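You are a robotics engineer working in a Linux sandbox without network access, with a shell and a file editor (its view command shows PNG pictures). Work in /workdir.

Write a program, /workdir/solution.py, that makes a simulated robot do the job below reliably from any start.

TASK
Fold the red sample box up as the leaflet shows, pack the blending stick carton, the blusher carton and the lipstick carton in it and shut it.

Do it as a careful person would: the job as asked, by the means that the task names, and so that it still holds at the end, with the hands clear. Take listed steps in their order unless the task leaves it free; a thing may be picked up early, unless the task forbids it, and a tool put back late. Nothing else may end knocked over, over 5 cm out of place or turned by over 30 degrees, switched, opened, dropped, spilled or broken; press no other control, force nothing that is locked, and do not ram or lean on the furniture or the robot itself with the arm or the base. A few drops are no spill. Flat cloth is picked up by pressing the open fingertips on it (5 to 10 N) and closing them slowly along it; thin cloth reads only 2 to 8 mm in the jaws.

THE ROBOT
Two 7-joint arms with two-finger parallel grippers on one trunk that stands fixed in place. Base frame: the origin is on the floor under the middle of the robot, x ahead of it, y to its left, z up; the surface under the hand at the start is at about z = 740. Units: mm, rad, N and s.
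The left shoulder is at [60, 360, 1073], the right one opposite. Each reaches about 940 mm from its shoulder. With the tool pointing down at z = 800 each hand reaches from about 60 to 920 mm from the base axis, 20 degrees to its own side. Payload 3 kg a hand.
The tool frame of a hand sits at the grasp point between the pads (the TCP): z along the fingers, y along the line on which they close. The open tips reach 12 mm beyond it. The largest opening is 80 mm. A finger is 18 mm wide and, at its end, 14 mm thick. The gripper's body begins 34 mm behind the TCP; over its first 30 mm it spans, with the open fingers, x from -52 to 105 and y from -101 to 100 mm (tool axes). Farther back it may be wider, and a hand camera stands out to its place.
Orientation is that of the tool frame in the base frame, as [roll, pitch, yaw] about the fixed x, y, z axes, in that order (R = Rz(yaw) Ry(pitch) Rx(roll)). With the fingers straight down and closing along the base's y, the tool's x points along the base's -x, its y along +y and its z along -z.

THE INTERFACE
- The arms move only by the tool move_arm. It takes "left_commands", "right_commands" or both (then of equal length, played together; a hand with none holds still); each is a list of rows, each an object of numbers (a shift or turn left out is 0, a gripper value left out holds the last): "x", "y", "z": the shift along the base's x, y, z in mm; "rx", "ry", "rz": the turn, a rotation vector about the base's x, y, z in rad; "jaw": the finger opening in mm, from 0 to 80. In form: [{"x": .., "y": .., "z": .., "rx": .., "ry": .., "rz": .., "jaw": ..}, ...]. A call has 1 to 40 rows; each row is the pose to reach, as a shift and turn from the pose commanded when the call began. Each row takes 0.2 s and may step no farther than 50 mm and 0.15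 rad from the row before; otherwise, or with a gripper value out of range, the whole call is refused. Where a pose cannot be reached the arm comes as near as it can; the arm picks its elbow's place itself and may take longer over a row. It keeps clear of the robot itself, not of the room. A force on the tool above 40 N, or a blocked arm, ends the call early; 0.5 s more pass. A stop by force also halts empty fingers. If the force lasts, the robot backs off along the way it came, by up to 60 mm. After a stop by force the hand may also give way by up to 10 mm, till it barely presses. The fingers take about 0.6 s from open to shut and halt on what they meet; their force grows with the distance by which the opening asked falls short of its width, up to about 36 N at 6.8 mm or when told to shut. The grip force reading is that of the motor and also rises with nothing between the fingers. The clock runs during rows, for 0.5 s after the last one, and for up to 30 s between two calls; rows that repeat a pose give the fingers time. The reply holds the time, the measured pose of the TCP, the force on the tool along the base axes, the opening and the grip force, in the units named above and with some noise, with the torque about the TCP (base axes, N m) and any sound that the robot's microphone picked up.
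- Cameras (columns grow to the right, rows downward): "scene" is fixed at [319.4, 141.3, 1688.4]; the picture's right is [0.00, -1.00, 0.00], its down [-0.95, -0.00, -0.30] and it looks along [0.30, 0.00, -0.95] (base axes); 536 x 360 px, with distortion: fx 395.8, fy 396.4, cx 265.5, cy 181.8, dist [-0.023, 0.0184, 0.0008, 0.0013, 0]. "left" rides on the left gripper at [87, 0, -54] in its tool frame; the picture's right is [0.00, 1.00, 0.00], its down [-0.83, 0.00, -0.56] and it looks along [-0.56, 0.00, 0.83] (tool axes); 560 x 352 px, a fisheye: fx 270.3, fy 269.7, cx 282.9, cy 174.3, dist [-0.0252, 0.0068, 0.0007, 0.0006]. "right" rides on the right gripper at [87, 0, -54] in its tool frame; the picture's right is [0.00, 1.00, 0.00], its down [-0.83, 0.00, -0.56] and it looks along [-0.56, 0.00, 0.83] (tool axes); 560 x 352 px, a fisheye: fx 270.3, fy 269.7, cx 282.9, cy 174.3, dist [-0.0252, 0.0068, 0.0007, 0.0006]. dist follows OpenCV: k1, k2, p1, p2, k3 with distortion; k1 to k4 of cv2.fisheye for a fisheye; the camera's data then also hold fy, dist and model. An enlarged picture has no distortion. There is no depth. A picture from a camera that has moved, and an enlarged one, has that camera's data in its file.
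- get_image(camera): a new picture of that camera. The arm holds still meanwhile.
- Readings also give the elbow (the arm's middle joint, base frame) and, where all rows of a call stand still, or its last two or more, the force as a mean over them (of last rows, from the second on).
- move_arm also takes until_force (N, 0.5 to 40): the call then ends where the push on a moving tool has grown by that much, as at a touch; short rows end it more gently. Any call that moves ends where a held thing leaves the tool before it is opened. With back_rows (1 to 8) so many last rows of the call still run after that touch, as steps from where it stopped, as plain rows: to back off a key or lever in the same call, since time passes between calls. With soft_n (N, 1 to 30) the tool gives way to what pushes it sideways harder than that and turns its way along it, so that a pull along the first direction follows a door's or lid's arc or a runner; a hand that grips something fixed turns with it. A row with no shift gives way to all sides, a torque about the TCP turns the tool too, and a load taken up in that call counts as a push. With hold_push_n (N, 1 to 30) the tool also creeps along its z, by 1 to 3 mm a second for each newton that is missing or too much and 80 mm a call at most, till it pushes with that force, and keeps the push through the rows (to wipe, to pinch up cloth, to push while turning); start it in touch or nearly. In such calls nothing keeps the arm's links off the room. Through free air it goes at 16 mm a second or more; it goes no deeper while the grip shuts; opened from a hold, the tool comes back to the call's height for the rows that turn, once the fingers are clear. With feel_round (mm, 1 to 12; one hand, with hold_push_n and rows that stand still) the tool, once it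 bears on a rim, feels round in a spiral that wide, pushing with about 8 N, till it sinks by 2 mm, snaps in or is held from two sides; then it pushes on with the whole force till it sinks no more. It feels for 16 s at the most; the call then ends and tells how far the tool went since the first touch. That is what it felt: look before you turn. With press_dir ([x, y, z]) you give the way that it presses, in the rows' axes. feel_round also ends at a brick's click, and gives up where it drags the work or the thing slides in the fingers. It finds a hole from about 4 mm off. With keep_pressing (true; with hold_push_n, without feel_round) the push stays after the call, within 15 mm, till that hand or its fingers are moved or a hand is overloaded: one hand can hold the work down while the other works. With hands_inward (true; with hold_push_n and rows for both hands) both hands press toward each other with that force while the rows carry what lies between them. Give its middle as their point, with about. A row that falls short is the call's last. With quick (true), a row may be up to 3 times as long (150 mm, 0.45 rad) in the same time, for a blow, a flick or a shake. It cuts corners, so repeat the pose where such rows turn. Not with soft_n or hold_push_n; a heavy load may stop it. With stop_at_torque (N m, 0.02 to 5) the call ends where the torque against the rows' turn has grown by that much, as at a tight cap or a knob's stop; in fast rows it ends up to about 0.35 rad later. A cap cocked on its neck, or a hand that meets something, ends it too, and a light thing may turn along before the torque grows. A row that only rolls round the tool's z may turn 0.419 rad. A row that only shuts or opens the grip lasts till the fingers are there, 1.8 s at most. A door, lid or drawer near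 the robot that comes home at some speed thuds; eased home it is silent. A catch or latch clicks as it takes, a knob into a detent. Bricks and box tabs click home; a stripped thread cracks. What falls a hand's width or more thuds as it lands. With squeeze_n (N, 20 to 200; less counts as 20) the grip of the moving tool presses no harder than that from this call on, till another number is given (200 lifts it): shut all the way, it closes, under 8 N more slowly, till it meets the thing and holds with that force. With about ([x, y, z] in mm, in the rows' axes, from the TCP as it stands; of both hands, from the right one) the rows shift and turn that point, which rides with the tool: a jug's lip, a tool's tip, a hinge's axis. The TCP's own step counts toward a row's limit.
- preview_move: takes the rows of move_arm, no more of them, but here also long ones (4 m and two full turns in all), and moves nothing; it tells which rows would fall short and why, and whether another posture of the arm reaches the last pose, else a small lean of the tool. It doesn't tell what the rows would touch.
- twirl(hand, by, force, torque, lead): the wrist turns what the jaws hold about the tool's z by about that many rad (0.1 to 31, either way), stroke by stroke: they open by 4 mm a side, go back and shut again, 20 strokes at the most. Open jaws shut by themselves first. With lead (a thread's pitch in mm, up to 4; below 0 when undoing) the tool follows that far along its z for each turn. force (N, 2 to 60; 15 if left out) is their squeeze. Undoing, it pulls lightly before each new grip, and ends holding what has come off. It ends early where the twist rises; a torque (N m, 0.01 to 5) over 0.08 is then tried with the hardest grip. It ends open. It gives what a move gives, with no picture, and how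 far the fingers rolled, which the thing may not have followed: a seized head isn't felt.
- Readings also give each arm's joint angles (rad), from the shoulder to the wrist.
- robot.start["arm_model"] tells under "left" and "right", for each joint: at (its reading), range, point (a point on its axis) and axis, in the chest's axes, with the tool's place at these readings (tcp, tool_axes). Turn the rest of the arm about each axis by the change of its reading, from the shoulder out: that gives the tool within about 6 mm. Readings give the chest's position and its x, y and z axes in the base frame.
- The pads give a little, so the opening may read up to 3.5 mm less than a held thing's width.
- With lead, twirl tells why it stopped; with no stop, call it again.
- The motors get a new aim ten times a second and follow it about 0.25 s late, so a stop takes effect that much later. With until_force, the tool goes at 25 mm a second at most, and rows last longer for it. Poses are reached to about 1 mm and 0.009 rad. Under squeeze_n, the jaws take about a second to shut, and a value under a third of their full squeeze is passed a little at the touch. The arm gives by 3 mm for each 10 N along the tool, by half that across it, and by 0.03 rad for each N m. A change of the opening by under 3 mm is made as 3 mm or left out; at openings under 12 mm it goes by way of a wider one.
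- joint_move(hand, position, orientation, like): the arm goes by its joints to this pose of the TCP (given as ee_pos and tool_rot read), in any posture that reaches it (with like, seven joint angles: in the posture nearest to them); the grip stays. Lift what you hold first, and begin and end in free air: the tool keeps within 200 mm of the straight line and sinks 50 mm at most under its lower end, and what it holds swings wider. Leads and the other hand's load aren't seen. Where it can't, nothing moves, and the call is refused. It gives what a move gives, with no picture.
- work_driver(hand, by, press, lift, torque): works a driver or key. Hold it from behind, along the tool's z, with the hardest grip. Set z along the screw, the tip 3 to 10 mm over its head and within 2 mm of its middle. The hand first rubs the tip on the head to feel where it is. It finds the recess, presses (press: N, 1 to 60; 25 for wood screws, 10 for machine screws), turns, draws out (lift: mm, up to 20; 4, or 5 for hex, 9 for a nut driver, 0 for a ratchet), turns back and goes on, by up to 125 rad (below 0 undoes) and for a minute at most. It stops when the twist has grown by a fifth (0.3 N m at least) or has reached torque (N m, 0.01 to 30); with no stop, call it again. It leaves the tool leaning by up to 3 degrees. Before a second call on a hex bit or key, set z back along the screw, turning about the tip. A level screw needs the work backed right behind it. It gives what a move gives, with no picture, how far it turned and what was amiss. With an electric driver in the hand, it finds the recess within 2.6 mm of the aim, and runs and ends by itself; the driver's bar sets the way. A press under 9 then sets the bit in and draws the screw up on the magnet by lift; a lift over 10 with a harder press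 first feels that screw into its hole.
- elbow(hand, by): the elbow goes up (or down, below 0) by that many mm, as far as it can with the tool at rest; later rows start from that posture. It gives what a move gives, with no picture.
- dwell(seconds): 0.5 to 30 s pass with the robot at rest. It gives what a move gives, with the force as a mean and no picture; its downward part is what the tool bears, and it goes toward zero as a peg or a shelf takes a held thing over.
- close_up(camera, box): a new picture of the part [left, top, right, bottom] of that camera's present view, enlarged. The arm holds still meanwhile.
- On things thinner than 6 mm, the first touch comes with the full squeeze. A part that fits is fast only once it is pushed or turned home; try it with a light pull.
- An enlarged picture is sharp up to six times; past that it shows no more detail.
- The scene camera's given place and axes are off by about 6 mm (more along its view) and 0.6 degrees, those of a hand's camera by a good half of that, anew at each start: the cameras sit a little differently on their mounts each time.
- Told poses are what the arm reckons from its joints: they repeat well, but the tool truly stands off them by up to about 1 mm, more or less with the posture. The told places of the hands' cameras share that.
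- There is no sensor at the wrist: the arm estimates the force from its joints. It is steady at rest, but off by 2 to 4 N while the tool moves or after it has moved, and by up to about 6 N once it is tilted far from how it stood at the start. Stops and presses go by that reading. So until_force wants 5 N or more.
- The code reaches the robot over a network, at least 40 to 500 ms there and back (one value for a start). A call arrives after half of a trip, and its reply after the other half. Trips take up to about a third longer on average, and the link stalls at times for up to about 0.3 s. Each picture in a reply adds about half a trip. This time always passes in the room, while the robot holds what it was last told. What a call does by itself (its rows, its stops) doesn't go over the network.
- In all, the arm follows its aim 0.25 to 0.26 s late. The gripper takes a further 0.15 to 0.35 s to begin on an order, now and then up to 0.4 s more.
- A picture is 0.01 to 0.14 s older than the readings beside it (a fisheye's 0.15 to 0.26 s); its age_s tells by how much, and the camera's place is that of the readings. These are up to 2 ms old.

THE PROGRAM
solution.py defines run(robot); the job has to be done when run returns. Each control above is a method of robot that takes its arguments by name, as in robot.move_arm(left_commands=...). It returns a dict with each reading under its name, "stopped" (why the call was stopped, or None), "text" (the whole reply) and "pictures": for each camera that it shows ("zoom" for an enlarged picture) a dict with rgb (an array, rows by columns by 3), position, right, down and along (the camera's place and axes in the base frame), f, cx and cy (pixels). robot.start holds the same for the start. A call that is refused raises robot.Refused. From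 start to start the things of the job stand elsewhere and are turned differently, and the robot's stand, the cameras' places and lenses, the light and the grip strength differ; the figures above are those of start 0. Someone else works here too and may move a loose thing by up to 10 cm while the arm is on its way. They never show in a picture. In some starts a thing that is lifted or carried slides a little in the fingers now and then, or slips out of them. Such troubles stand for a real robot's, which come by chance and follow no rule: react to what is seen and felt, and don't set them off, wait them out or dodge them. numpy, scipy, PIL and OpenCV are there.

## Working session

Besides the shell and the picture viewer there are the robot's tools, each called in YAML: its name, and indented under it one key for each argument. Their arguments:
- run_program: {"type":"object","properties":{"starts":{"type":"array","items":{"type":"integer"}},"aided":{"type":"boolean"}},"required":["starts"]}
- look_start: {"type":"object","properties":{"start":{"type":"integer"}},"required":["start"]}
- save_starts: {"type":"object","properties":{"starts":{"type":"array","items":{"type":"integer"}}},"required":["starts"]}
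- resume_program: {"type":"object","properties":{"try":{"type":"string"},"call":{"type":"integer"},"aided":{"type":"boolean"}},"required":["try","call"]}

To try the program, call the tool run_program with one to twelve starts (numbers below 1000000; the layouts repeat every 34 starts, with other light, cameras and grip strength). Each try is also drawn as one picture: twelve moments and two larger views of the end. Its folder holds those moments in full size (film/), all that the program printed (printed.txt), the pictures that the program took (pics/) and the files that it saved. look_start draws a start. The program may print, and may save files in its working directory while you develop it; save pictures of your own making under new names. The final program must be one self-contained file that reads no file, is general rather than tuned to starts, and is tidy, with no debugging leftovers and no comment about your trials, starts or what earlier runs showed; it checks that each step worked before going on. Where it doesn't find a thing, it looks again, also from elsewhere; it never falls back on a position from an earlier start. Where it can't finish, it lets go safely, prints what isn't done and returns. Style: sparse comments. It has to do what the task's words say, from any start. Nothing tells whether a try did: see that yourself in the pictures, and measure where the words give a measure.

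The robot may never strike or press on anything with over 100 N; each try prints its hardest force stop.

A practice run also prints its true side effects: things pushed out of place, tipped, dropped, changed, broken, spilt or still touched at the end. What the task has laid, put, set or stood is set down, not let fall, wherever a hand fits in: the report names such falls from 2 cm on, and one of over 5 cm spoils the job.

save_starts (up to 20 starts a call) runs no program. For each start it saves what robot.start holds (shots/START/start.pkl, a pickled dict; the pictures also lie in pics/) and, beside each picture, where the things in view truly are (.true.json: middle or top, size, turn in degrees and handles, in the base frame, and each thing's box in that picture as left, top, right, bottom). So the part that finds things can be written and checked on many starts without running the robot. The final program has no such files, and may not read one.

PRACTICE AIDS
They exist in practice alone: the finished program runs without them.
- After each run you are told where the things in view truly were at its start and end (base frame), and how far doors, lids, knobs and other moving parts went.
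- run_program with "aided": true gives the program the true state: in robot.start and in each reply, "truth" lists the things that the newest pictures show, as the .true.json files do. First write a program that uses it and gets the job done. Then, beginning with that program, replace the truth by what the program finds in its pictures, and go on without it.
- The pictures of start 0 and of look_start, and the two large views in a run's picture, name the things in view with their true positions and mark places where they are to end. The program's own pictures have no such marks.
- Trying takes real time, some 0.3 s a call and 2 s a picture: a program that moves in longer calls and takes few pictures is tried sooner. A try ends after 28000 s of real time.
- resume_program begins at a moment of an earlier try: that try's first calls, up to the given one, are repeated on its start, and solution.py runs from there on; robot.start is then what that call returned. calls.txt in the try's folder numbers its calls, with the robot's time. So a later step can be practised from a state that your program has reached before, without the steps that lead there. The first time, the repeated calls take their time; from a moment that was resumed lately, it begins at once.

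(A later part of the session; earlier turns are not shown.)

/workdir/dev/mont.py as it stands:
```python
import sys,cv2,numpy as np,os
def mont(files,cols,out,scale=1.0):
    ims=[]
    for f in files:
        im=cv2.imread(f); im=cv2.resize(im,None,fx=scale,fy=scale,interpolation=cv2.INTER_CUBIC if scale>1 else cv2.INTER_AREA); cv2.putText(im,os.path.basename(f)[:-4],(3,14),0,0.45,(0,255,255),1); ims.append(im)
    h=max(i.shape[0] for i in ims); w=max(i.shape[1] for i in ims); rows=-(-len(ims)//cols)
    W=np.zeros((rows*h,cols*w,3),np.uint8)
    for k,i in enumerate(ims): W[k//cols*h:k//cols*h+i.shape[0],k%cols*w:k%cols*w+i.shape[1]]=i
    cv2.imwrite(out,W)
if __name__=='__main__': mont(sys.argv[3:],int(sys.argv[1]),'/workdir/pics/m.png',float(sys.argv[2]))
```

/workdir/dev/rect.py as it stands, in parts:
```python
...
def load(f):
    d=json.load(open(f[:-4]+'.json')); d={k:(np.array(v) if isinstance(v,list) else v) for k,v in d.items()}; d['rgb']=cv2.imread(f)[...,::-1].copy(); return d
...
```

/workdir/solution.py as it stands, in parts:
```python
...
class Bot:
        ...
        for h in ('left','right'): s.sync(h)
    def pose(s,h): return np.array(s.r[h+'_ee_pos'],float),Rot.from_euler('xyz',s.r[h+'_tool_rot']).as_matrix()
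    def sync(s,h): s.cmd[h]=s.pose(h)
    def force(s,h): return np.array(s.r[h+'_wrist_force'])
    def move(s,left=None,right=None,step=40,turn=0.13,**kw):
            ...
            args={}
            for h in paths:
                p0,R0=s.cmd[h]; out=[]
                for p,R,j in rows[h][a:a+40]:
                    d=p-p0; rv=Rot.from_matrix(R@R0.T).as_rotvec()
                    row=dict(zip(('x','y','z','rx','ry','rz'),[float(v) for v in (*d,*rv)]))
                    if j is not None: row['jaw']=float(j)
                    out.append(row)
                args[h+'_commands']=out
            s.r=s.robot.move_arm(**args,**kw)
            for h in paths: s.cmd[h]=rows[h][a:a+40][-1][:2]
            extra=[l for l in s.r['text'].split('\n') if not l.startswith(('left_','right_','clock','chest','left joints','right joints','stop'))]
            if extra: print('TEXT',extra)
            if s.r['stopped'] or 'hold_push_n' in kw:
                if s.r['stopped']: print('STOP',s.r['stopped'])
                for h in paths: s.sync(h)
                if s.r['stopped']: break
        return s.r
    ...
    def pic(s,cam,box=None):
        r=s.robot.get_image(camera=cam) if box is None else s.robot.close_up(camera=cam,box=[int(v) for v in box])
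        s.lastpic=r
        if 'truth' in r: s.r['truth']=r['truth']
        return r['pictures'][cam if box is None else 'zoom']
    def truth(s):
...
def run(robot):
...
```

View /workdir/pics/top.png

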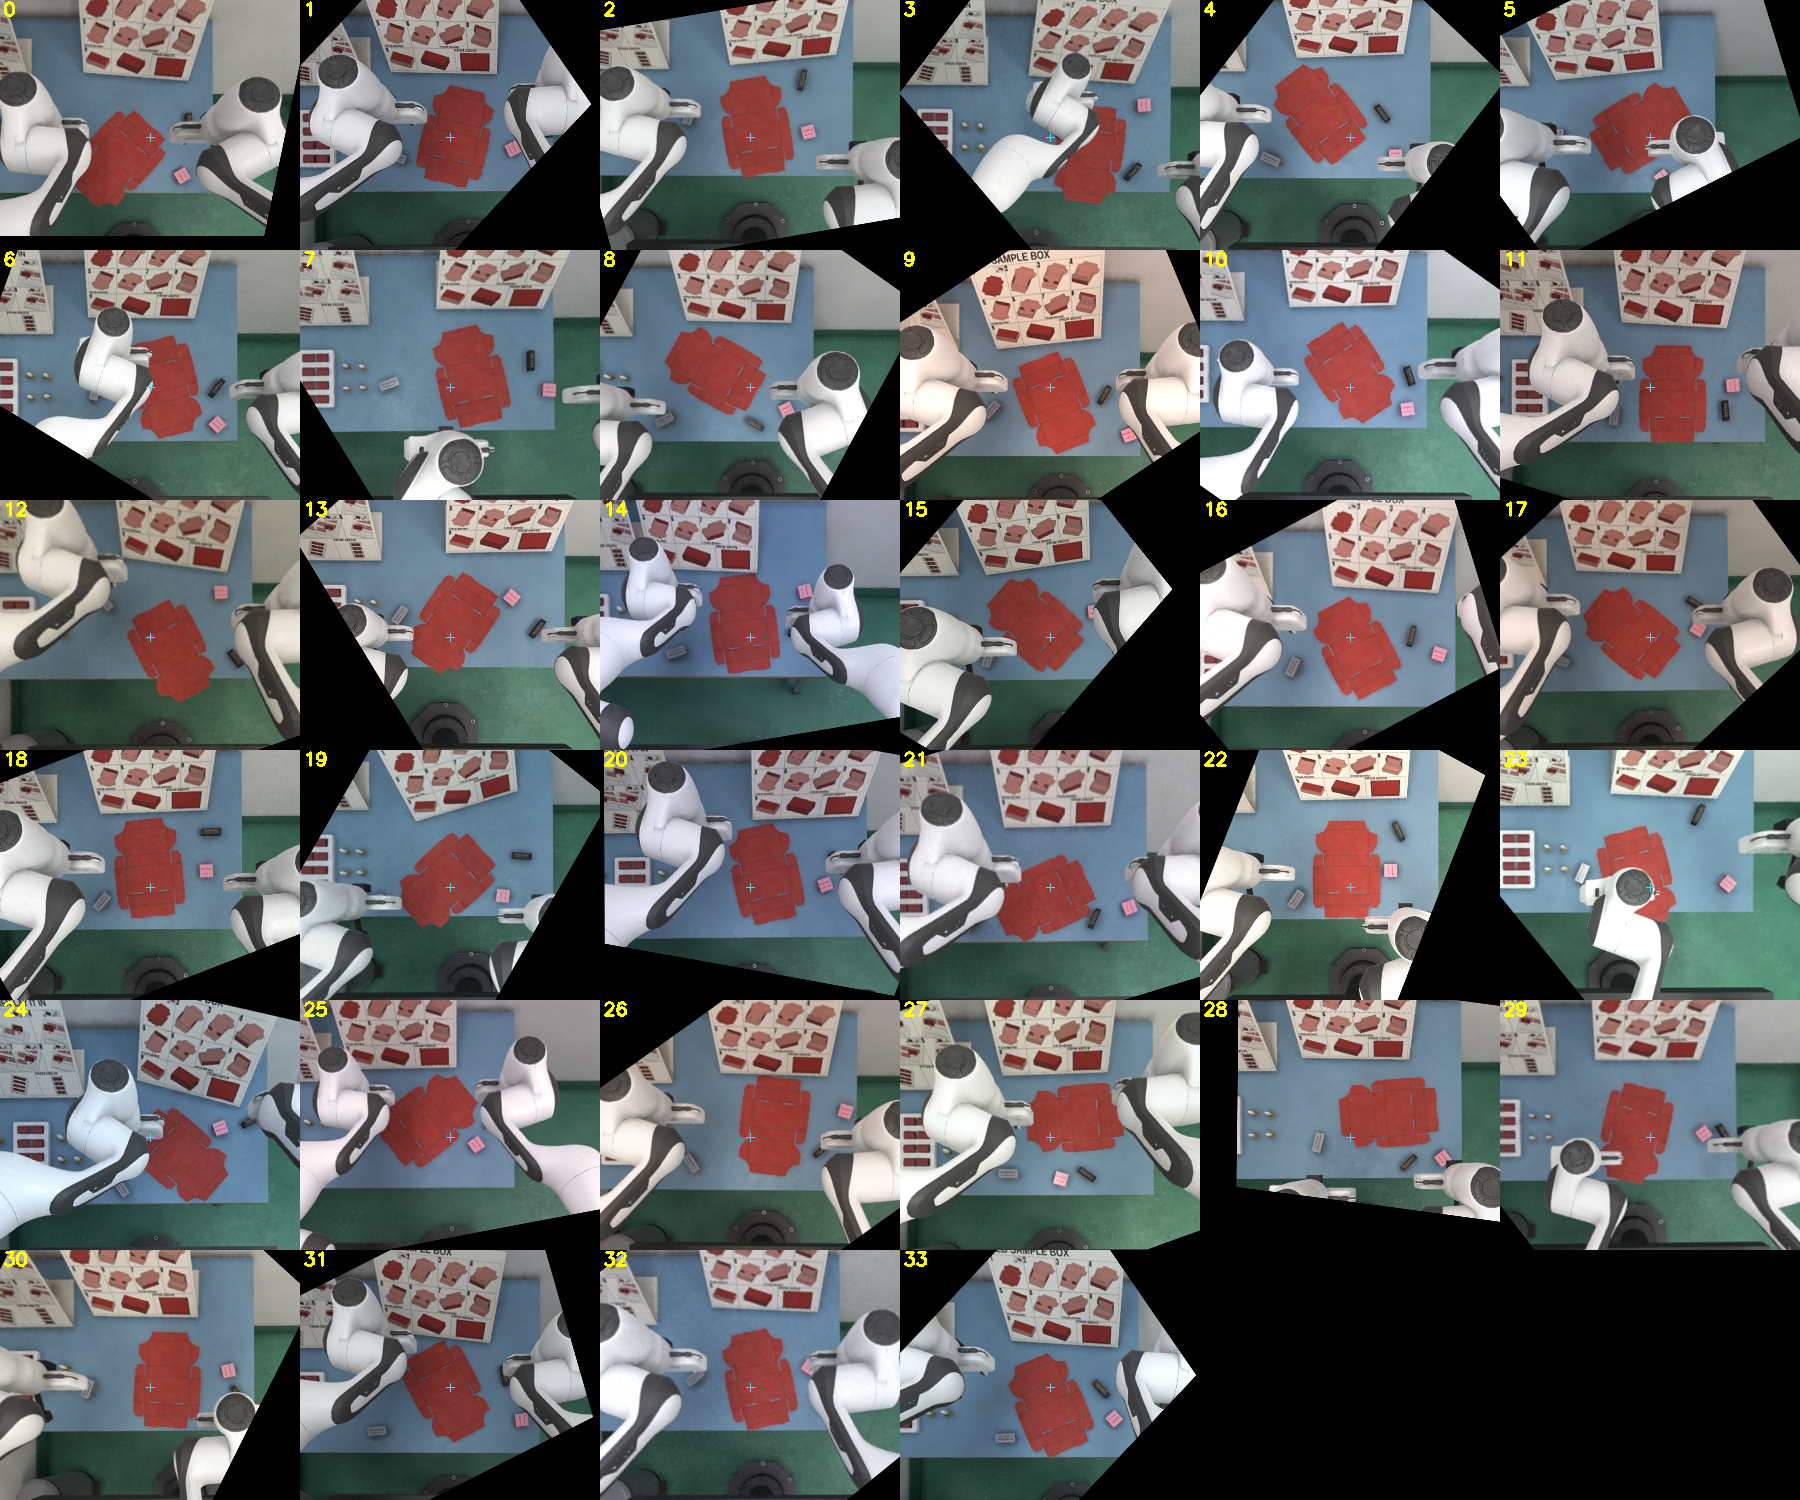

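View /workdir/pics/leaf.png

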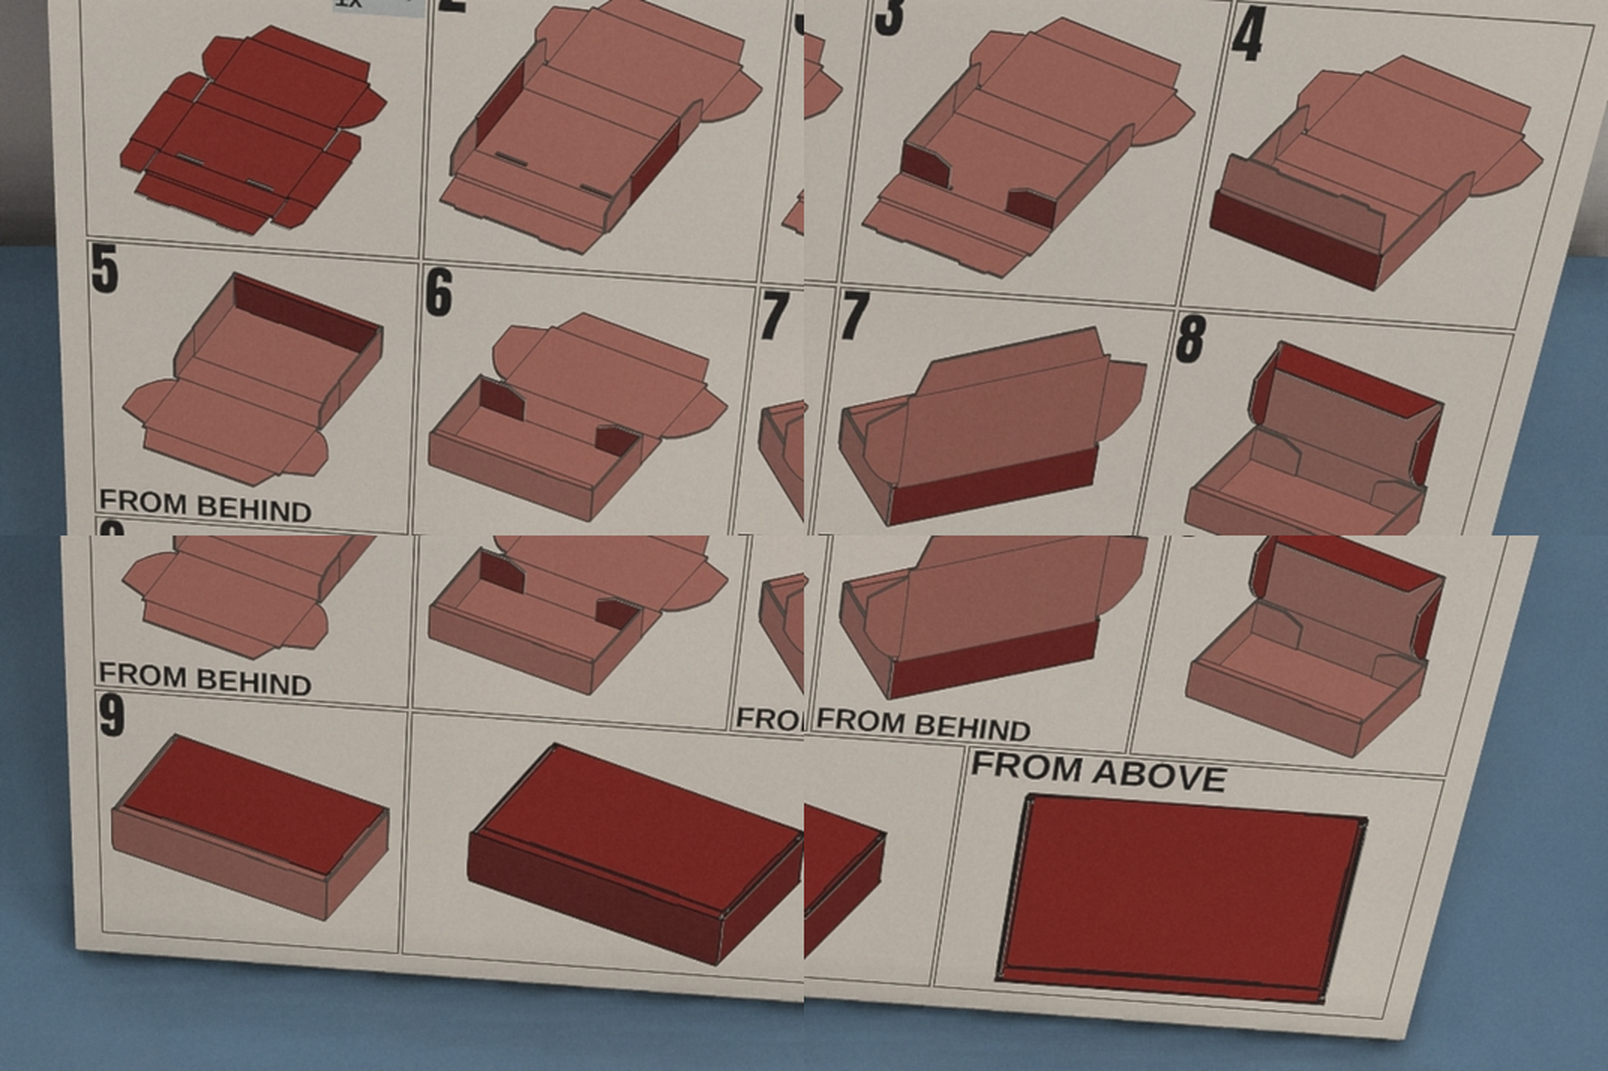

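View /workdir/pics/rect_raw.png

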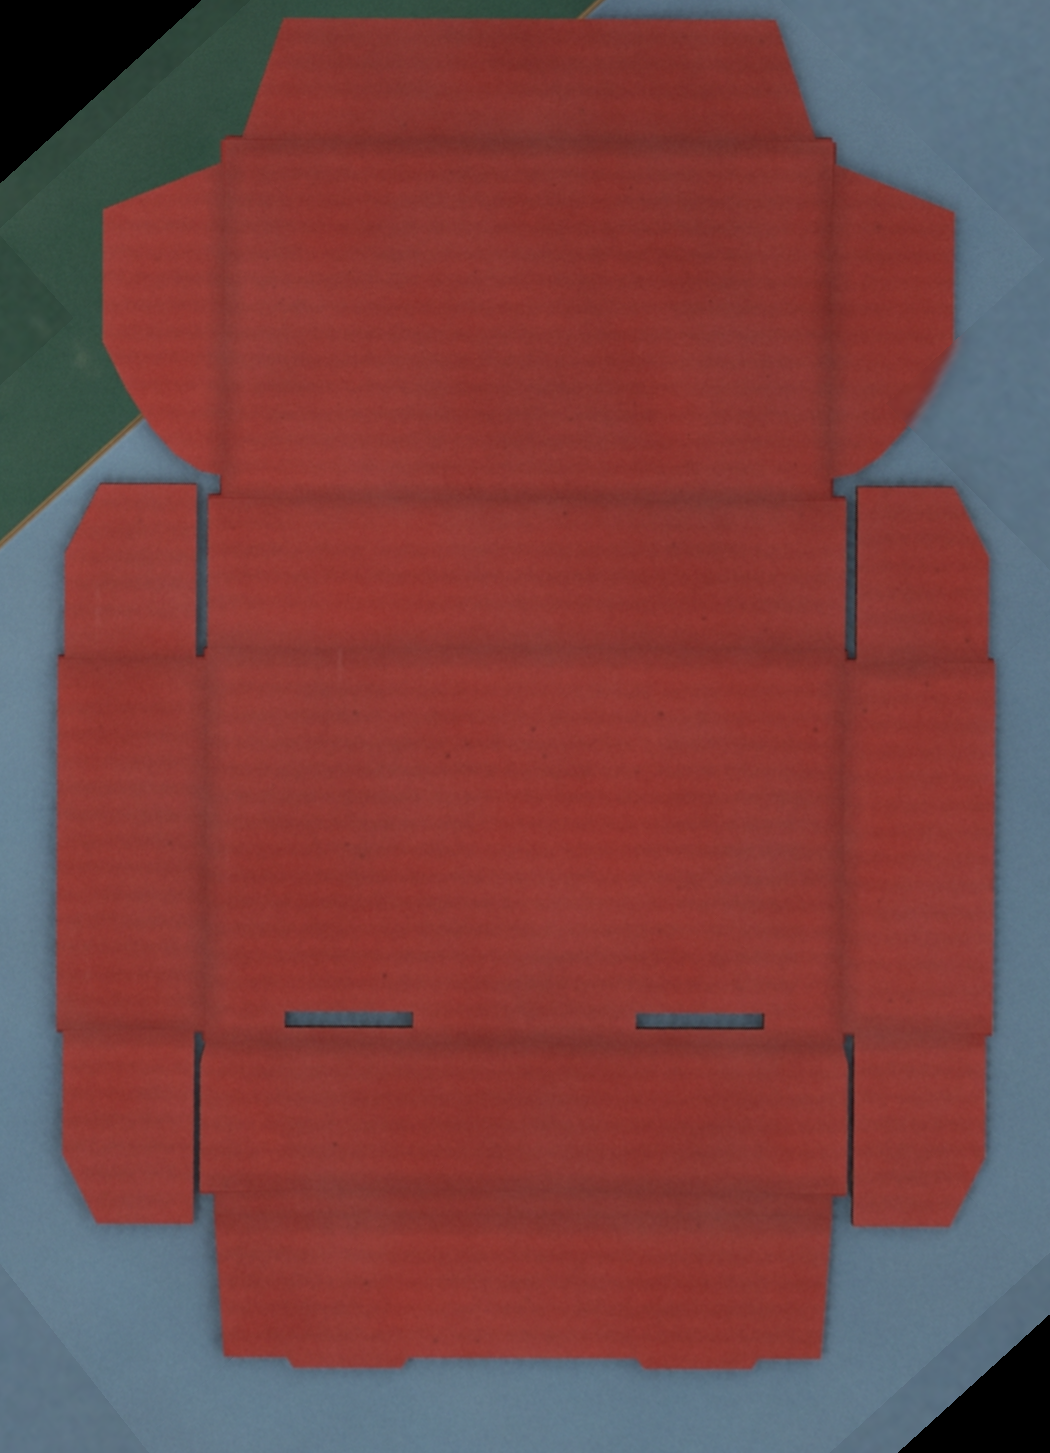

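```bash
cd /workdir; cat > dev/lay.py <<'EOF'
import json,glob,numpy as np
def things(s):
    T={}
    for f in glob.glob(f'/workdir/shots/{s}/pics/*.true.json'):
        for t in json.load(open(f))['things']: T.setdefault(t['name'],[]).append(t)
    return T
if __name__=='__main__':
  for s in range(34):
    T=things(s); o=f'{s:2d} '
    for n in ('red sample box','blending stick carton','blusher carton','lipstick carton'):
        t=T.get(n,[None])[0]
        o+= (f"{n[:3]}({t['centre'][0]:.0f},{t['centre'][1]:.0f},{t['yaw']:.0f}) " if t else n[:3]+'? ')
    g=[t['centre'] for t in T.get('gold applicator head',[])]
    o+= f"gold y>={min(c[1] for c in g):.0f} " if g else ''
    print(o)
EOF
python3 dev/lay.py; tail -30 solution.py
```

```text
 0 red(551,97,48) ble(624,407,-147) blu(452,-130,31) lip(661,-158,-175) gold y>=494 
 1 red(563,-9,-104) ble(520,212,-110) blu(552,-245,-154) lip(603,-338,-77) 
 2 red(589,-31,-80) ble(674,237,163) blu(610,-230,-75) lip(814,-206,167) gold y>=344 
 3 red(581,-143,83) ble(729,70,146) blu(726,-347,-175) lip(465,-307,139) 
 4 red(657,103,-52) ble(511,317,-115) blu(524,-169,92) lip(689,-118,37) gold y>=444 
 5 red(621,69,-149) ble(596,351,177) blu(444,-51,-142) lip(496,-175,-148) 
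 6 red(641,-57,104) ble(581,206,-13) blu(448,-274,44) lip(593,-273,-37) 
 7 red(608,-88,-78) ble(620,242,-70) blu(590,-381,86) lip(706,-313,180) 
 8 red(653,101,-29) ble(471,336,-63) blu(514,-149,-64) lip(453,-23,61) gold y>=494 
 9 red(590,-2,111) ble(518,234,-41) blu(420,-310,-70) lip(579,-214,150) gold y>=394 
10 red(688,20,124) ble(636,349,-146) blu(510,-227,-81) lip(641,-235,-162) gold y>=444 
11 red(534,-89,-90) ble(485,142,-7) blu(606,-325,-176) lip(507,-297,6) gold y>=294 
12 red(583,-67,117) ble(736,179,42) blu(774,-281,-89) lip(512,-338,-143) gold y>=344 
13 red(695,-40,56) ble(689,195,-35) blu(760,-243,-130) lip(639,-346,-36) gold y>=294 
14 red(605,18,-83) ble(525,290,109) blu(770,-221,-167) lip(604,-193,-96) gold y>=444 
15 red(631,38,-43) ble(525,251,-17) blu(702,-170,94) lip(715,-252,129) 
16 red(532,-33,-62) ble(488,232,156) blu(541,-341,-108) lip(613,-233,166) gold y>=344 
17 red(592,49,-39) ble(510,365,67) blu(630,-183,58) lip(729,-174,-124) gold y>=444 
18 red(634,7,-85) ble(543,192,139) blu(662,-215,-88) lip(815,-235,-89) gold y>=394 
19 red(654,-15,42) ble(552,291,-78) blu(566,-209,-6) lip(722,-283,-94) gold y>=344 
20 red(598,-60,-78) ble(652,233,21) blu(592,-286,-71) lip(685,-332,-150) gold y>=294 
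21 red(570,-33,24) ble(454,285,-43) blu(513,-333,-160) lip(471,-194,-25) gold y>=344 
22 red(641,7,-90) ble(565,201,-34) blu(679,-168,-180) lip(833,-200,-155) gold y>=394 
23 red(665,64,105) ble(639,273,-24) blu(596,-298,-131) lip(867,-182,155) gold y>=344 
24 red(552,-77,139) ble(397,124,-147) blu(628,-266,110) lip(657,-391,-64) 
25 red(630,117,-142) ble(751,290,166) blu(554,-106,-146) lip(637,-177,100) gold y>=494 
26 red(684,-86,83) ble(490,239,-145) blu(696,-362,-107) lip(546,-271,131) gold y>=344 
27 red(696,-138,5) ble(468,166,-91) blu(447,-40,-106) lip(466,-142,55) gold y>=344 
28 red(695,-213,5) ble(576,107,166) blu(512,-379,-143) lip(496,-245,-45) 
29 red(666,44,77) ble(516,269,-139) blu(619,-220,-54) lip(621,-300,31) gold y>=394 
30 red(597,-58,-93) ble(604,255,-19) blu(673,-306,-168) lip(579,-345,42) gold y>=344 
31 red(619,35,118) ble(421,293,-84) blu(467,-283,7) lip(644,-215,-168) gold y>=394 
32 red(597,-44,-78) ble(643,214,-50) blu(684,-236,147) lip(545,-268,-153) 
33 red(502,-24,-67) ble(408,162,93) blu(483,-261,132) lip(601,-210,44) gold y>=394 
        print(o)

class Frame:
    def __init__(s,x,y,yaw): s.o=V(x,y,740); s.R=Rz(yaw); s.yaw=yaw
    def p(s,*a): return s.o+s.R@np.array(a,float).ravel()
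    def at(s,pt,R,local=(0,0,12),j=None):
        """pose with the tool point 'local' at box point pt; R in box axes"""
        Rw=s.R@R; return (s.p(pt)-Rw@np.array(local,float),Rw,j)
    def inv(s,p): return s.R.T@(np.array(p)-s.o)
def angles(b,cam=None):
    if cam: b.pic(cam)
    T=b.truth()
    print('   ',{''.join(w[0] for w in k.split()):round(v['now']) for k,v in T.items() if 'now' in v and abs(v['now'])>0.4}, (T['box']['centre'],T['box']['yaw'],T['box']['tilt']) if 'box' in T else None)
def boxframe(b):
    t=b.truth()['box']; return Frame(t['centre'][0],t['centre'][1],t['yaw'])
def ang(b,n): return b.truth().get(n,{}).get('now')
def run(robot):
    b=Bot(robot)
    b.move(left=[(V(450,400,1000),None,None)])
    for name,pt,yaw,depth,rot,sh in [('base',(0,30),0,4,25,(0,0)),('base',(0,30),0,4,0,(-30,30)),('base light',(0,30),0,1.5,-25,(0,0)),('side',(113,0),90,4,25,(0,0)),('backwall',(0,78),90,4,-25,(0,0)),('span',(0,78),0,4,25,(0,0))]:
        F=boxframe(b); R=Rz(180 if yaw==90 else 90)@DOWN
        if name=='backwall': R=Rz(90)@DOWN
        if name=='span': R=Rz(180)@DOWN
        b.move(right=[F.at((*pt,40),R,j=80),F.at((*pt,6),R)]); b.sync('right')
        b.move(right=[F.at((*pt,2.8-depth),R)],step=2); f=b.force('right')
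        p,Rw=b.cmd['right']
        b.move(right=[(p+V(*sh,0),Rz(rot)@Rw,None)],step=4,turn=0.04)
        G=boxframe(b)
        print(name,'F',f,b.force('right'),b.r['right_wrist_torque'],'asked',rot,sh,'got',G.yaw-F.yaw,(G.p(*pt,0)-F.p(*pt,0)).round(1))
        b.move(right=[(b.cmd['right'][0]+V(0,0,40),None,None)])
```

```bash
cd /workdir; cat > dev/x1.py <<'EOF'
import numpy as np
from scipy.spatial.transform import Rotation as Rot

TABLE=740.
CARD=2.8
def V(*a): return np.array(a,float)
def Rx(a): return Rot.from_euler('x',a,degrees=True).as_matrix()
def Ry(a): return Rot.from_euler('y',a,degrees=True).as_matrix()
def Rz(a): return Rot.from_euler('z',a,degrees=True).as_matrix()
def cos(a): return np.cos(np.radians(a))
def sin(a): return np.sin(np.radians(a))
def wrap(a,span=360): return (a+span/2)%span-span/2
DOWN=np.diag([-1.,1,-1])
def tool(yaw,to_x=0,to_y=0): return Rx(-to_y)@Ry(to_x)@Rz(yaw)@DOWN
TIP=np.array([(x,y,12) for x in (-6,6) for y in (0,13.5)]+[(x,y,9) for x in (-9,9) for y in (0,14.5)],float)
def shut(pt,R):
    """shut fingers, tip centre over pt, lowest point at its height"""
    low=min((np.vstack([TIP,TIP*V(1,-1,1)])@R.T)[:,2]); c=R@V(0,0,12)
    return V(pt[0]-c[0],pt[1]-c[1],pt[2]-low),R,0
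def pad(pt,R,jaw,way):
    """the lower edge of the pad of the finger on the side 'way' at pt"""
    s=np.sign(R[:,1]@V(*way)); c=R@V(0,s*jaw/2,12)
    low=min(((TIP[TIP[:,1]==0]+V(0,s*jaw/2,0))@R.T)[:,2])
    return V(pt[0]-c[0],pt[1]-c[1],pt[2]-low),R,jaw
def up(w,dz): return w[0]+V(0,0,dz),w[1],w[2]

class Short(Exception): pass
class Bot:
    def __init__(s,robot):
        s.robot=robot; s.r=robot.start; s.cmd={}; s.T={}
        for h in ('left','right'): s.sync(h)
        s.frame(0,0,0,1); s.note(s.r)
    def note(s,r):
        if 'truth' in r:
            t=r['truth']; t=t['things'] if isinstance(t,dict) else t
            s.T={(''.join(w[0] for w in x['name'][14:].split()) or 'box') if x['name'].startswith('red sample box') else x['name']:x for x in t}
    def frame(s,x,y,yaw,m):
        s.o=V(x,y,TABLE); s.m=m; s.M=np.diag([1.,m,1]); s.A=Rz(yaw)@s.M
        s.H={'F':'right','L':'left'} if m>0 else {'F':'left','L':'right'}
    def pose(s,h): return np.array(s.r[h+'_ee_pos'],float),Rot.from_euler('xyz',s.r[h+'_tool_rot']).as_matrix()
    def sync(s,h): s.cmd[h]=s.pose(h)
    def now(s,k):
        p,R=s.cmd[s.H[k]]; return s.A.T@(p-s.o),s.A.T@R@s.M,None
    def force(s,k): return s.A.T@np.array(s.r[s.H[k]+'_wrist_force'])
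    def move(s,F=None,L=None,step=40,turn=0.13,**kw):
        paths={s.H[k]:[(s.o+s.A@p,s.A@R@s.M,j) for p,R,j in w] for k,w in (('F',F),('L',L)) if w}
        n=max(map(len,paths.values()))
        cur={h:s.cmd[h] for h in paths}; rows={h:[] for h in paths}
        for i in range(n):
            k=1; seg={}
            for h in paths:
                p,R,j=paths[h][min(i,len(paths[h])-1)]
                rv=Rot.from_matrix(R@cur[h][1].T).as_rotvec()
                k=max(k,int(np.ceil(np.linalg.norm(p-cur[h][0])/step)),int(np.ceil(np.linalg.norm(rv)/turn))); seg[h]=(p,R,j,rv)
            for h in paths:
                p,R,j,rv=seg[h]
                for m in range(1,k+1): rows[h].append((cur[h][0]+(p-cur[h][0])*m/k,Rot.from_rotvec(rv*m/k).as_matrix()@cur[h][1],j))
                cur[h]=(p,R)
        N=len(next(iter(rows.values())))
        for a in range(0,N,40):
            args={}
            for h in paths:
                p0,R0=s.cmd[h]; out=[]
                for p,R,j in rows[h][a:a+40]:
                    row=dict(zip(('x','y','z','rx','ry','rz'),[float(v) for v in (*(p-p0),*Rot.from_matrix(R@R0.T).as_rotvec())]))
                    if j is not None: row['jaw']=float(j)
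                    out.append(row)
                args[h+'_commands']=out
            s.r=s.robot.move_arm(**args,**kw); s.note(s.r)
            for h in paths: s.cmd[h]=rows[h][a:a+40][-1][:2]
            extra=[l for l in s.r['text'].split('\n') if not l.startswith(('left_','right_','clock','chest','left joints','right joints','stop'))]
            if extra: print('TEXT',extra)
            if s.r['stopped'] or 'hold_push_n' in kw:
                for h in paths: s.sync(h)
                if s.r['stopped']:
                    print('STOP',s.r['stopped'])
                    if 'until_force' not in kw: s.show('stopped'); s.pic('scene'); raise Short()
                    break
            for h in paths:
                if np.linalg.norm(s.pose(h)[0]-s.cmd[h][0])>20: s.show('short'); s.pic('scene'); raise Short()
        return s.r
    def pic(s,cam,box=None):
        cam=s.H.get(cam,cam)
        r=s.robot.get_image(camera=cam) if box is None else s.robot.close_up(camera=cam,box=[int(v) for v in box])
        s.note(r); return r['pictures'][cam if box is None else 'zoom']
    def show(s,tag,cam=None):
        if cam: s.pic(cam)
        o=f"[{tag}]"
        for k in 'FL':
            h=s.H[k]; f=s.force(k)
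            if np.abs(f).max()>0.9: o+=f" {k}:e{(s.A.T@(s.pose(h)[0]-s.cmd[h][0])).round().astype(int).tolist()}F{f.round().astype(int).tolist()}"
        o+=' '+' '.join(f"{k}={v['now']:.0f}" for k,v in sorted(s.T.items()) if abs(v.get('now',0))>1.4)
        if 'box' in s.T:
            t=s.T['box']; o+=f" box{(s.A.T@(V(*t['centre'])-s.o)).round().astype(int).tolist()} {t['yaw']:.0f} t{t['tilt']}"
        print(o.replace(', ',','))
    def true_pose(s):
        """base centre and yaw, from the pivots where they are listed"""
        t=s.T['box']; return V(*t['centre'][:2]),t['yaw']
    def locate(s):
        c,yaw=s.true_pose(); m=1 if abs(wrap(yaw))<90 else -1
        s.frame(*c,wrap(yaw,180),m)

def turn_blank(b,goal,goal_yaw):
    for _ in range(6):
        b.pic('scene'); c,yaw=b.true_pose(); err=wrap(goal_yaw-yaw)
        print('blank',c,yaw)
        if abs(err)<1.5 and np.linalg.norm(c-goal)<6: return
        d=np.clip(err,-50,50); mid=c+(Rz(yaw)@V(0,20,0))[:2]; end=goal+(Rz(goal_yaw)@V(0,20,0))[:2]
        share=1 if abs(err)<=50 else 0.5
        b.frame(0,0,0,1)
        def at(t,z):
            o=mid+(end-mid)*share*t; u=(Rz(d*(t-.5))@V(0,108,0))[:2]
            return shut((*(o-u),z),tool(90,0,-10)),shut((*(o+u),z),tool(-90,0,10))
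        def go(ws,**kw): b.move(F=[w[0] for w in ws],L=[w[1] for w in ws],**kw)
        go([at(0,60),at(0,8)]); go([at(0,0.3)],step=2.5); b.show('press')
        go([at(t,0.3) for t in np.linspace(0,1,9)[1:]],step=8); b.show('turned')
        go([at(1,40)],step=15)
EOF
cat > dev/mk.sh <<'EOF'
#!/bin/bash
# usage: dev/mk.sh <<EOF ... body of run(); builds solution.py from dev/x1.py + dev/steps.py
cd /workdir; cat dev/x1.py dev/steps.py > solution.py
echo "def run(robot):
    b=Bot(robot)
    try: body(b)
    except Short: pass
def body(b):" >> solution.py
sed 's/^/    /' >> solution.py
python3 -m py_compile solution.py
EOF
chmod +x dev/mk.sh; touch dev/steps.py
dev/mk.sh <<'EOF'
turn_blank(b,V(570,-20),0)
EOF
```

```text
(no output)
```

run_program:
  starts: [30]
  aided: true

```text
start 30: the program ran to its end; ended at 17 s after 10 calls; force stops 1, the hardest at 40 N; side effects: sample box front is still touched; sample box back is still touched; picture: runs/016_start30/film.png
truly, at the start (base frame, mm): red sample box middle [597.0, -58.0, 741.0], turned -93.0 degrees; blending stick carton middle [604.0, 255.0, 750.0], turned -19.0 degrees; red sample box inside top [599.0, -58.0, 743.0], turned -93.0 degrees; blusher carton middle [673.0, -306.0, 749.0], turned -168.0 degrees; lipstick carton middle [579.0, -345.0, 751.0], turned 42.0 degrees; red sample box left front ear middle [523.0, 59.0, 741.0], turned to -0.0 degrees (shut 90.0, open 0.0); red sample box left side middle [603.0, 55.0, 741.0], turned to 0.0 degrees (shut 90.0, open 0.0); gold applicator head middle [607.0, 344.0, 762.0], turned -78.0 degrees; red sample box right front ear middle [511.0, -167.0, 741.0], turned to -0.0 degrees (shut 90.0, open 0.0); red sample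 box left back ear middle [680.0, 51.0, 741.0], turned to 0.0 degrees (shut 90.0, open 0.0); red sample box right side middle [592.0, -171.0, 741.0], turned to 0.0 degrees (shut 90.0, open 0.0); gold applicator head middle [688.0, 347.0, 762.0], turned -96.0 degrees; gold applicator head middle [605.0, 408.0, 762.0], turned -91.0 degrees; red sample box front wall middle [519.0, -54.0, 741.0], turned to -0.0 degrees (shut 90.0, open 0.0); red sample box wall top middle [494.0, -53.0, 741.0], turned to -0.0 degrees (shut 90.0, open 0.0); red sample box left lid wing middle [756.0, 36.0, 741.0], turned to 0.0 degrees (shut 90.0, open 0.0)
truly, at the end (base frame, mm): red sample box middle [576.0, -33.0, 742.0], turned -23.0 degrees; blending stick carton middle [604.0, 255.0, 750.0], turned -19.0 degrees; red sample box inside top [576.0, -32.0, 743.0], turned -23.0 degrees; blusher carton middle [673.0, -306.0, 749.0], turned -168.0 degrees; lipstick carton middle [579.0, -345.0, 751.0], turned 42.0 degrees; red sample box left back ear middle [502.0, 82.0, 742.0], turned to 0.3 degrees (shut 90.0, open 0.0); red sample box right front ear middle [649.0, -151.0, 742.0], turned to 0.0 degrees (shut 90.0, open 0.0); red sample box left lid wing middle [541.0, 148.0, 742.0], turned to 0.2 degrees (shut 90.0, open 0.0); red sample box right side middle [680.0, -77.0, 742.0], turned to 0.0 degrees (shut 90.0, open 0.0); red sample box back wall middle [606.0, 39.0, 742.0], turned to -0.2 degrees (shut 90.0, open 0.0); red sample box front wall middle [545.0, -106.0, 741.0], turned to 0.0 degrees (shut 90.0, open 0.0); red sample box wall top middle [536.0, -129.0, 742.0], turned to 0.3 degrees (shut 90.0, open 0.0); red sample box lid middle [634.0, 106.0, 742.0], turned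 to 0.1 degrees (shut 90.0, open 0.0); red sample box left side middle [471.0, 10.0, 742.0], turned to 0.2 degrees (shut 90.0, open 0.0); red sample box inner wall middle [526.0, -151.0, 742.0], turned to -0.0 degrees (shut 90.0, open 0.0); red sample box right back ear middle [710.0, -5.0, 742.0], turned to 0.2 degrees (shut 90.0, open 0.0)
truly, parts that move: red sample box left front ear turns from 90 (shut) to 0 (open) degrees: -0 at the start, -0 to 0.1 on the way, 0.1 at the end; red sample box left side turns from 90 (shut) to 0 (open) degrees: 0 at the start, 0 to 0.2 on the way, 0.2 at the end; red sample box right front ear turns from 90 (shut) to 0 (open) degrees: -0 at the start, -0 to 0.2 on the way, 0 at the end; red sample box left back ear turns from 90 (shut) to 0 (open) degrees: 0 at the start, 0 to 0.3 on the way, 0.3 at the end; red sample box right side turns from 90 (shut) to 0 (open) degrees: 0 at the start, 0 to 0 on the way, 0 at the end; red sample box front wall turns from 90 (shut) to 0 (open) degrees: -0 at the start, -0 to 0.1 on the way, 0 at the end; red sample box wall top turns from 90 (shut) to 0 (open) degrees: -0 at the start, -0 to 0.3 on the way, 0.3 at the end; red sample box left lid wing turns from 90 (shut) to 0 (open) degrees: 0 at the start, 0 to 0.2 on the way, 0.2 at the end
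blank [597. -58.] -93.0
[press] F:e[0,0,3]F[-1,0,8] L:e[0,0,3]F[-1,1,6]  box[597,-58,1] -93 t0
[turned] F:e[0,-1,3]F[-1,-2,10] L:e[2,1,3]F[5,2,6]  box[580,-40,1] -57 t0
blank [580. -40.] -57.0
[press] F:e[0,0,3]F[-1,0,7] L:e[0,0,4]F[-2,2,7]  box[580,-40,1] -57 t0
STOP stopped in row 16 (right hand): the force on the tool passed its limit at 40 N (the readings are from after the stop); the commanded pose is now the measured one
[stopped] F:e[0,0,0]F[1,0,2]  box[576,-33,2] -23 t0
```

```bash
cd /workdir; ls runs/016_start30/pics runs/016_start30/film; cat runs/016_start30/calls.txt | cut -c1-200; python3 dev/mont.py 2 1.3 $(ls runs/016_start30/pics/*scene.png | tail -1) $(ls runs/016_start30/film/*.* | tail -1)
```

```text
runs/016_start30/film:
00_0s.png
01_0s.png
02_0s.png
03_9s.png
04_9s.png
05_10s.png
06_10s.png
07_17s.png
08_17s.png
09_17s.png
10_17s.png
11_17s.png

runs/016_start30/pics:
000_left.json
000_left.png
000_right.json
000_right.png
000_scene.json
000_scene.png
001_scene.json
001_scene.png
007_scene.json
007_scene.png
012_scene.json
012_scene.png
1 0.1 s get_image
2 3.7 s move_arm
3 5.0 s move_arm
4 9.0 s move_arm
5 10.2 s move_arm
6 10.2 s get_image
7 11.8 s move_arm
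8 13.2 s move_arm
9 17.2 s move_arm
10 17.3 s get_image
```

View /workdir/pics/m.png

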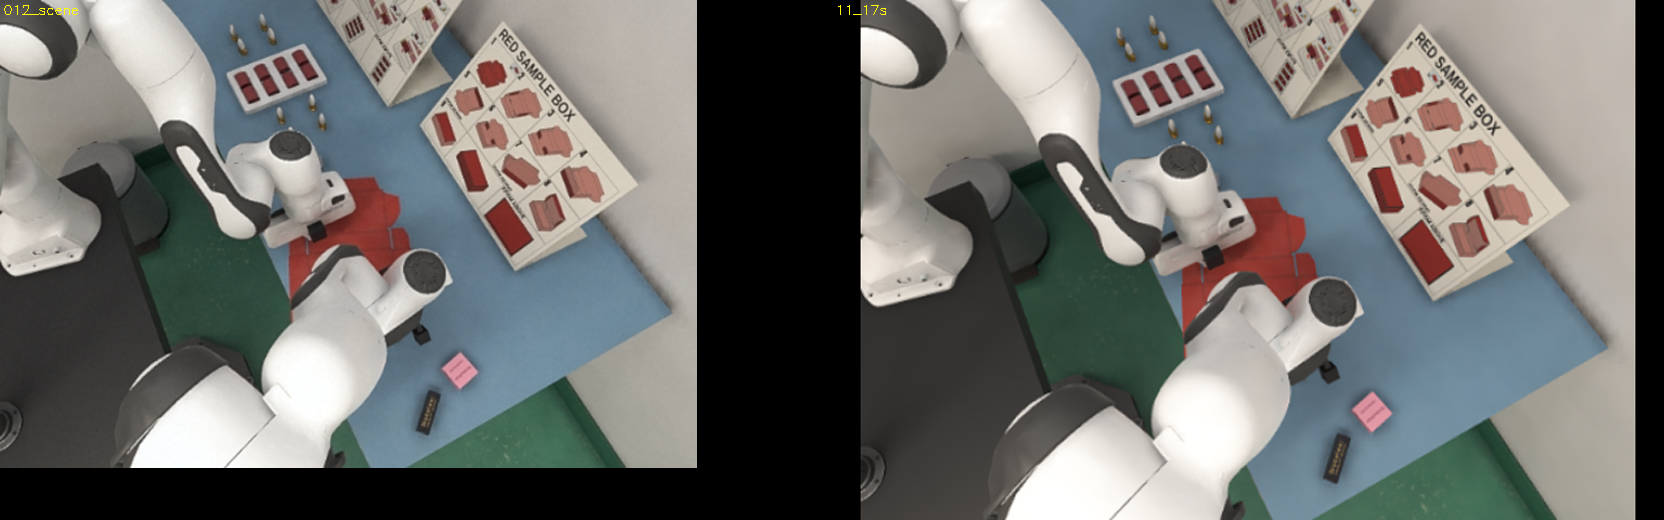

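```bash
cd /workdir; python3 - <<'EOF'
s=open('dev/x1.py').read()
s=s[:s.index('def turn_blank')]
open('dev/x1.py','w').write(s)
EOF
cat > dev/steps.py <<'EOF'
PAIRS=[((0,220),(0,-124)),((104,162),(-113,-78)),((-104,162),(113,-78)),((113,0),(-113,0))]
def turn_blank(b,goal,goal_yaw,z=0.8):
    for _ in range(5):
        b.pic('scene'); c,yaw=b.true_pose(); err=wrap(goal_yaw-yaw)
        print('blank',c,yaw)
        if abs(err)<2.5 and np.linalg.norm(c-goal)<8: return
        b.frame(0,0,0,1)
        def place(q,t): return c+(goal-c)*t+(Rz(yaw+err*t)@V(*q,0))[:2]
        pair=max(PAIRS,key=lambda p:abs((place(p[0],.5)-place(p[1],.5))[1])/np.hypot(*np.subtract(*p)))
        right,left=sorted(pair,key=lambda q:place(q,.5)[1])
        def at(t,z): return shut((*place(right,t),z),tool(90,0,-8)),shut((*place(left,t),z),tool(-90,0,8))
        def go(ws,**kw): b.move(F=[w[0] for w in ws],L=[w[1] for w in ws],**kw)
        go([at(0,60),at(0,8)]); go([at(0,z)],step=2.5); b.show('press')
        go([at(t,z) for t in np.linspace(0,1,int(abs(err)/8)+2)[1:]],step=8); b.show('turned')
        go([at(1,40)],step=15)
EOF
dev/mk.sh <<'EOF'
turn_blank(b,V(570,-20),0)
EOF
```

```text
(no output)
```

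run_program:
  starts: [30]
  aided: true

```text
start 30: the program ran to its end; ended at 52 s after 27 calls; force stops 0; side effects: none; picture: runs/017_start30/film.png
truly, at the start (base frame, mm): red sample box middle [597.0, -58.0, 741.0], turned -93.0 degrees; blending stick carton middle [604.0, 255.0, 750.0], turned -19.0 degrees; red sample box inside top [599.0, -58.0, 743.0], turned -93.0 degrees; blusher carton middle [673.0, -306.0, 749.0], turned -168.0 degrees; lipstick carton middle [579.0, -345.0, 751.0], turned 42.0 degrees; red sample box left front ear middle [523.0, 59.0, 741.0], turned to -0.0 degrees (shut 90.0, open 0.0); red sample box left side middle [603.0, 55.0, 741.0], turned to 0.0 degrees (shut 90.0, open 0.0); gold applicator head middle [607.0, 344.0, 762.0], turned -78.0 degrees; red sample box right front ear middle [511.0, -167.0, 741.0], turned to -0.0 degrees (shut 90.0, open 0.0); red sample box left back ear middle [680.0, 51.0, 741.0], turned to 0.0 degrees (shut 90.0, open 0.0); red sample box right side middle [592.0, -171.0, 741.0], turned to 0.0 degrees (shut 90.0, open 0.0); gold applicator head middle [688.0, 347.0, 762.0], turned -96.0 degrees; gold applicator head middle [605.0, 408.0, 762.0], turned -91.0 degrees; red sample box front wall middle [519.0, -54.0, 741.0], turned to -0.0 degrees (shut 90.0, open 0.0); red sample box wall top middle [494.0, -53.0, 741.0], turned to -0.0 degrees (shut 90.0, open 0.0); red sample box left lid wing middle [756.0, 36.0, 741.0], turned to 0.0 degrees (shut 90.0, open 0.0)
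truly, at the end (base frame, mm): red sample box middle [571.0, -20.0, 742.0], turned -1.0 degrees; blending stick carton middle [560.0, 279.0, 750.0], turned -52.0 degrees; red sample box inside top [571.0, -18.0, 743.0], turned -1.0 degrees; blusher carton middle [673.0, -306.0, 749.0], turned -168.0 degrees; lipstick carton middle [579.0, -345.0, 751.0], turned 42.0 degrees; red sample box lid flap middle [577.0, 200.0, 742.0], turned to -0.0 degrees (shut 90.0, open 0.0); red sample box inner wall middle [568.0, -147.0, 741.0], turned to 0.1 degrees (shut 90.0, open 0.0); red sample box wall top middle [568.0, -123.0, 742.0], turned to -0.1 degrees (shut 90.0, open 0.0); red sample box front wall middle [569.0, -98.0, 742.0], turned to -0.0 degrees (shut 90.0, open 0.0); red sample box lid middle [575.0, 131.0, 742.0], turned to 0.0 degrees (shut 90.0, open 0.0); red sample box left lid wing middle [472.0, 136.0, 742.0], turned to 0.1 degrees (shut 90.0, open 0.0); red sample box right front ear middle [682.0, -103.0, 742.0], turned to 0.1 degrees (shut 90.0, open 0.0); red sample box left front ear middle [456.0, -97.0, 742.0], turned to 0.1 degrees (shut 90.0, open 0.0); red sample box right lid wing middle [677.0, 131.0, 742.0], turned to 0.4 degrees (shut 90.0, open 0.0); gold applicator head middle [607.0, 344.0, 762.0], turned -78.0 degrees; red sample box back wall middle [573.0, 58.0, 741.0], turned to 0.0 degrees (shut 90.0, open 0.0)
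truly, parts that move: red sample box left front ear turns from 90 (shut) to 0 (open) degrees: -0 at the start, -0 to 0.1 on the way, 0.1 at the end; red sample box left side turns from 90 (shut) to 0 (open) degrees: 0 at the start, 0 to 0 on the way, 0 at the end; red sample box right front ear turns from 90 (shut) to 0 (open) degrees: -0 at the start, -0 to 0.1 on the way, 0.1 at the end; red sample box left back ear turns from 90 (shut) to 0 (open) degrees: 0 at the start, 0 to 0 on the way, 0 at the end; red sample box right side turns from 90 (shut) to 0 (open) degrees: 0 at the start, 0 to 0 on the way, -0 at the end; red sample box front wall turns from 90 (shut) to 0 (open) degrees: -0 at the start, -0 to 0.1 on the way, -0 at the end; red sample box wall top turns from 90 (shut) to 0 (open) degrees: -0 at the start, -0.1 to -0 on the way, -0.1 at the end; red sample box left lid wing turns from 90 (shut) to 0 (open) degrees: 0 at the start, -0.2 to 0.1 on the way, 0.1 at the end
blank [597. -58.] -93.0
[press] F:e[-1,0,2]F[0,1,6] L:e[0,0,3]F[-1,0,5]  box[597,-58,2] -93 t0
[turned] F:e[0,-1,2]F[2,-2,5] L:e[0,1,0]F[0,1,1]  box[669,33,2] -55 t0
blank [669.  33.] -55.0
[press] F:e[0,0,2]F[-1,1,4] L:e[1,0,3]F[-1,2,6]  box[669,33,2] -55 t0
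[turned] F:e[0,-1,2]F[1,-2,5] L:e[0,0,0]F[1,0,0]  box[629,26,2] -33 t0
blank [629.  26.] -33.0
[press] F:e[0,0,2]F[0,2,6] L:e[1,0,3]F[0,1,6]  box[629,26,2] -33 t0
[turned] F:e[0,0,2]F[1,4,7] L:e[1,0,3]F[4,1,6]  box[580,-13,2] -9 t0
blank [580. -13.] -9.0
[press] F:e[0,0,2]F[0,1,4] L:e[0,0,3]F[-1,2,5]  box[580,-13,2] -9 t0
[turned] F:e[0,1,2]F[-2,3,6] L:e[2,0,3]F[2,1,5]  box[572,-19,2] -4 t0
blank [572. -19.] -3.0
[press] F:e[0,0,2]F[0,1,6] L:e[0,0,3]F[-1,1,7]  box[573,-19,2] -3 t0
[turned] F:e[0,0,2]F[1,3,6] L:e[2,0,3]F[5,0,4]  box[571,-20,1] -1 t0
```

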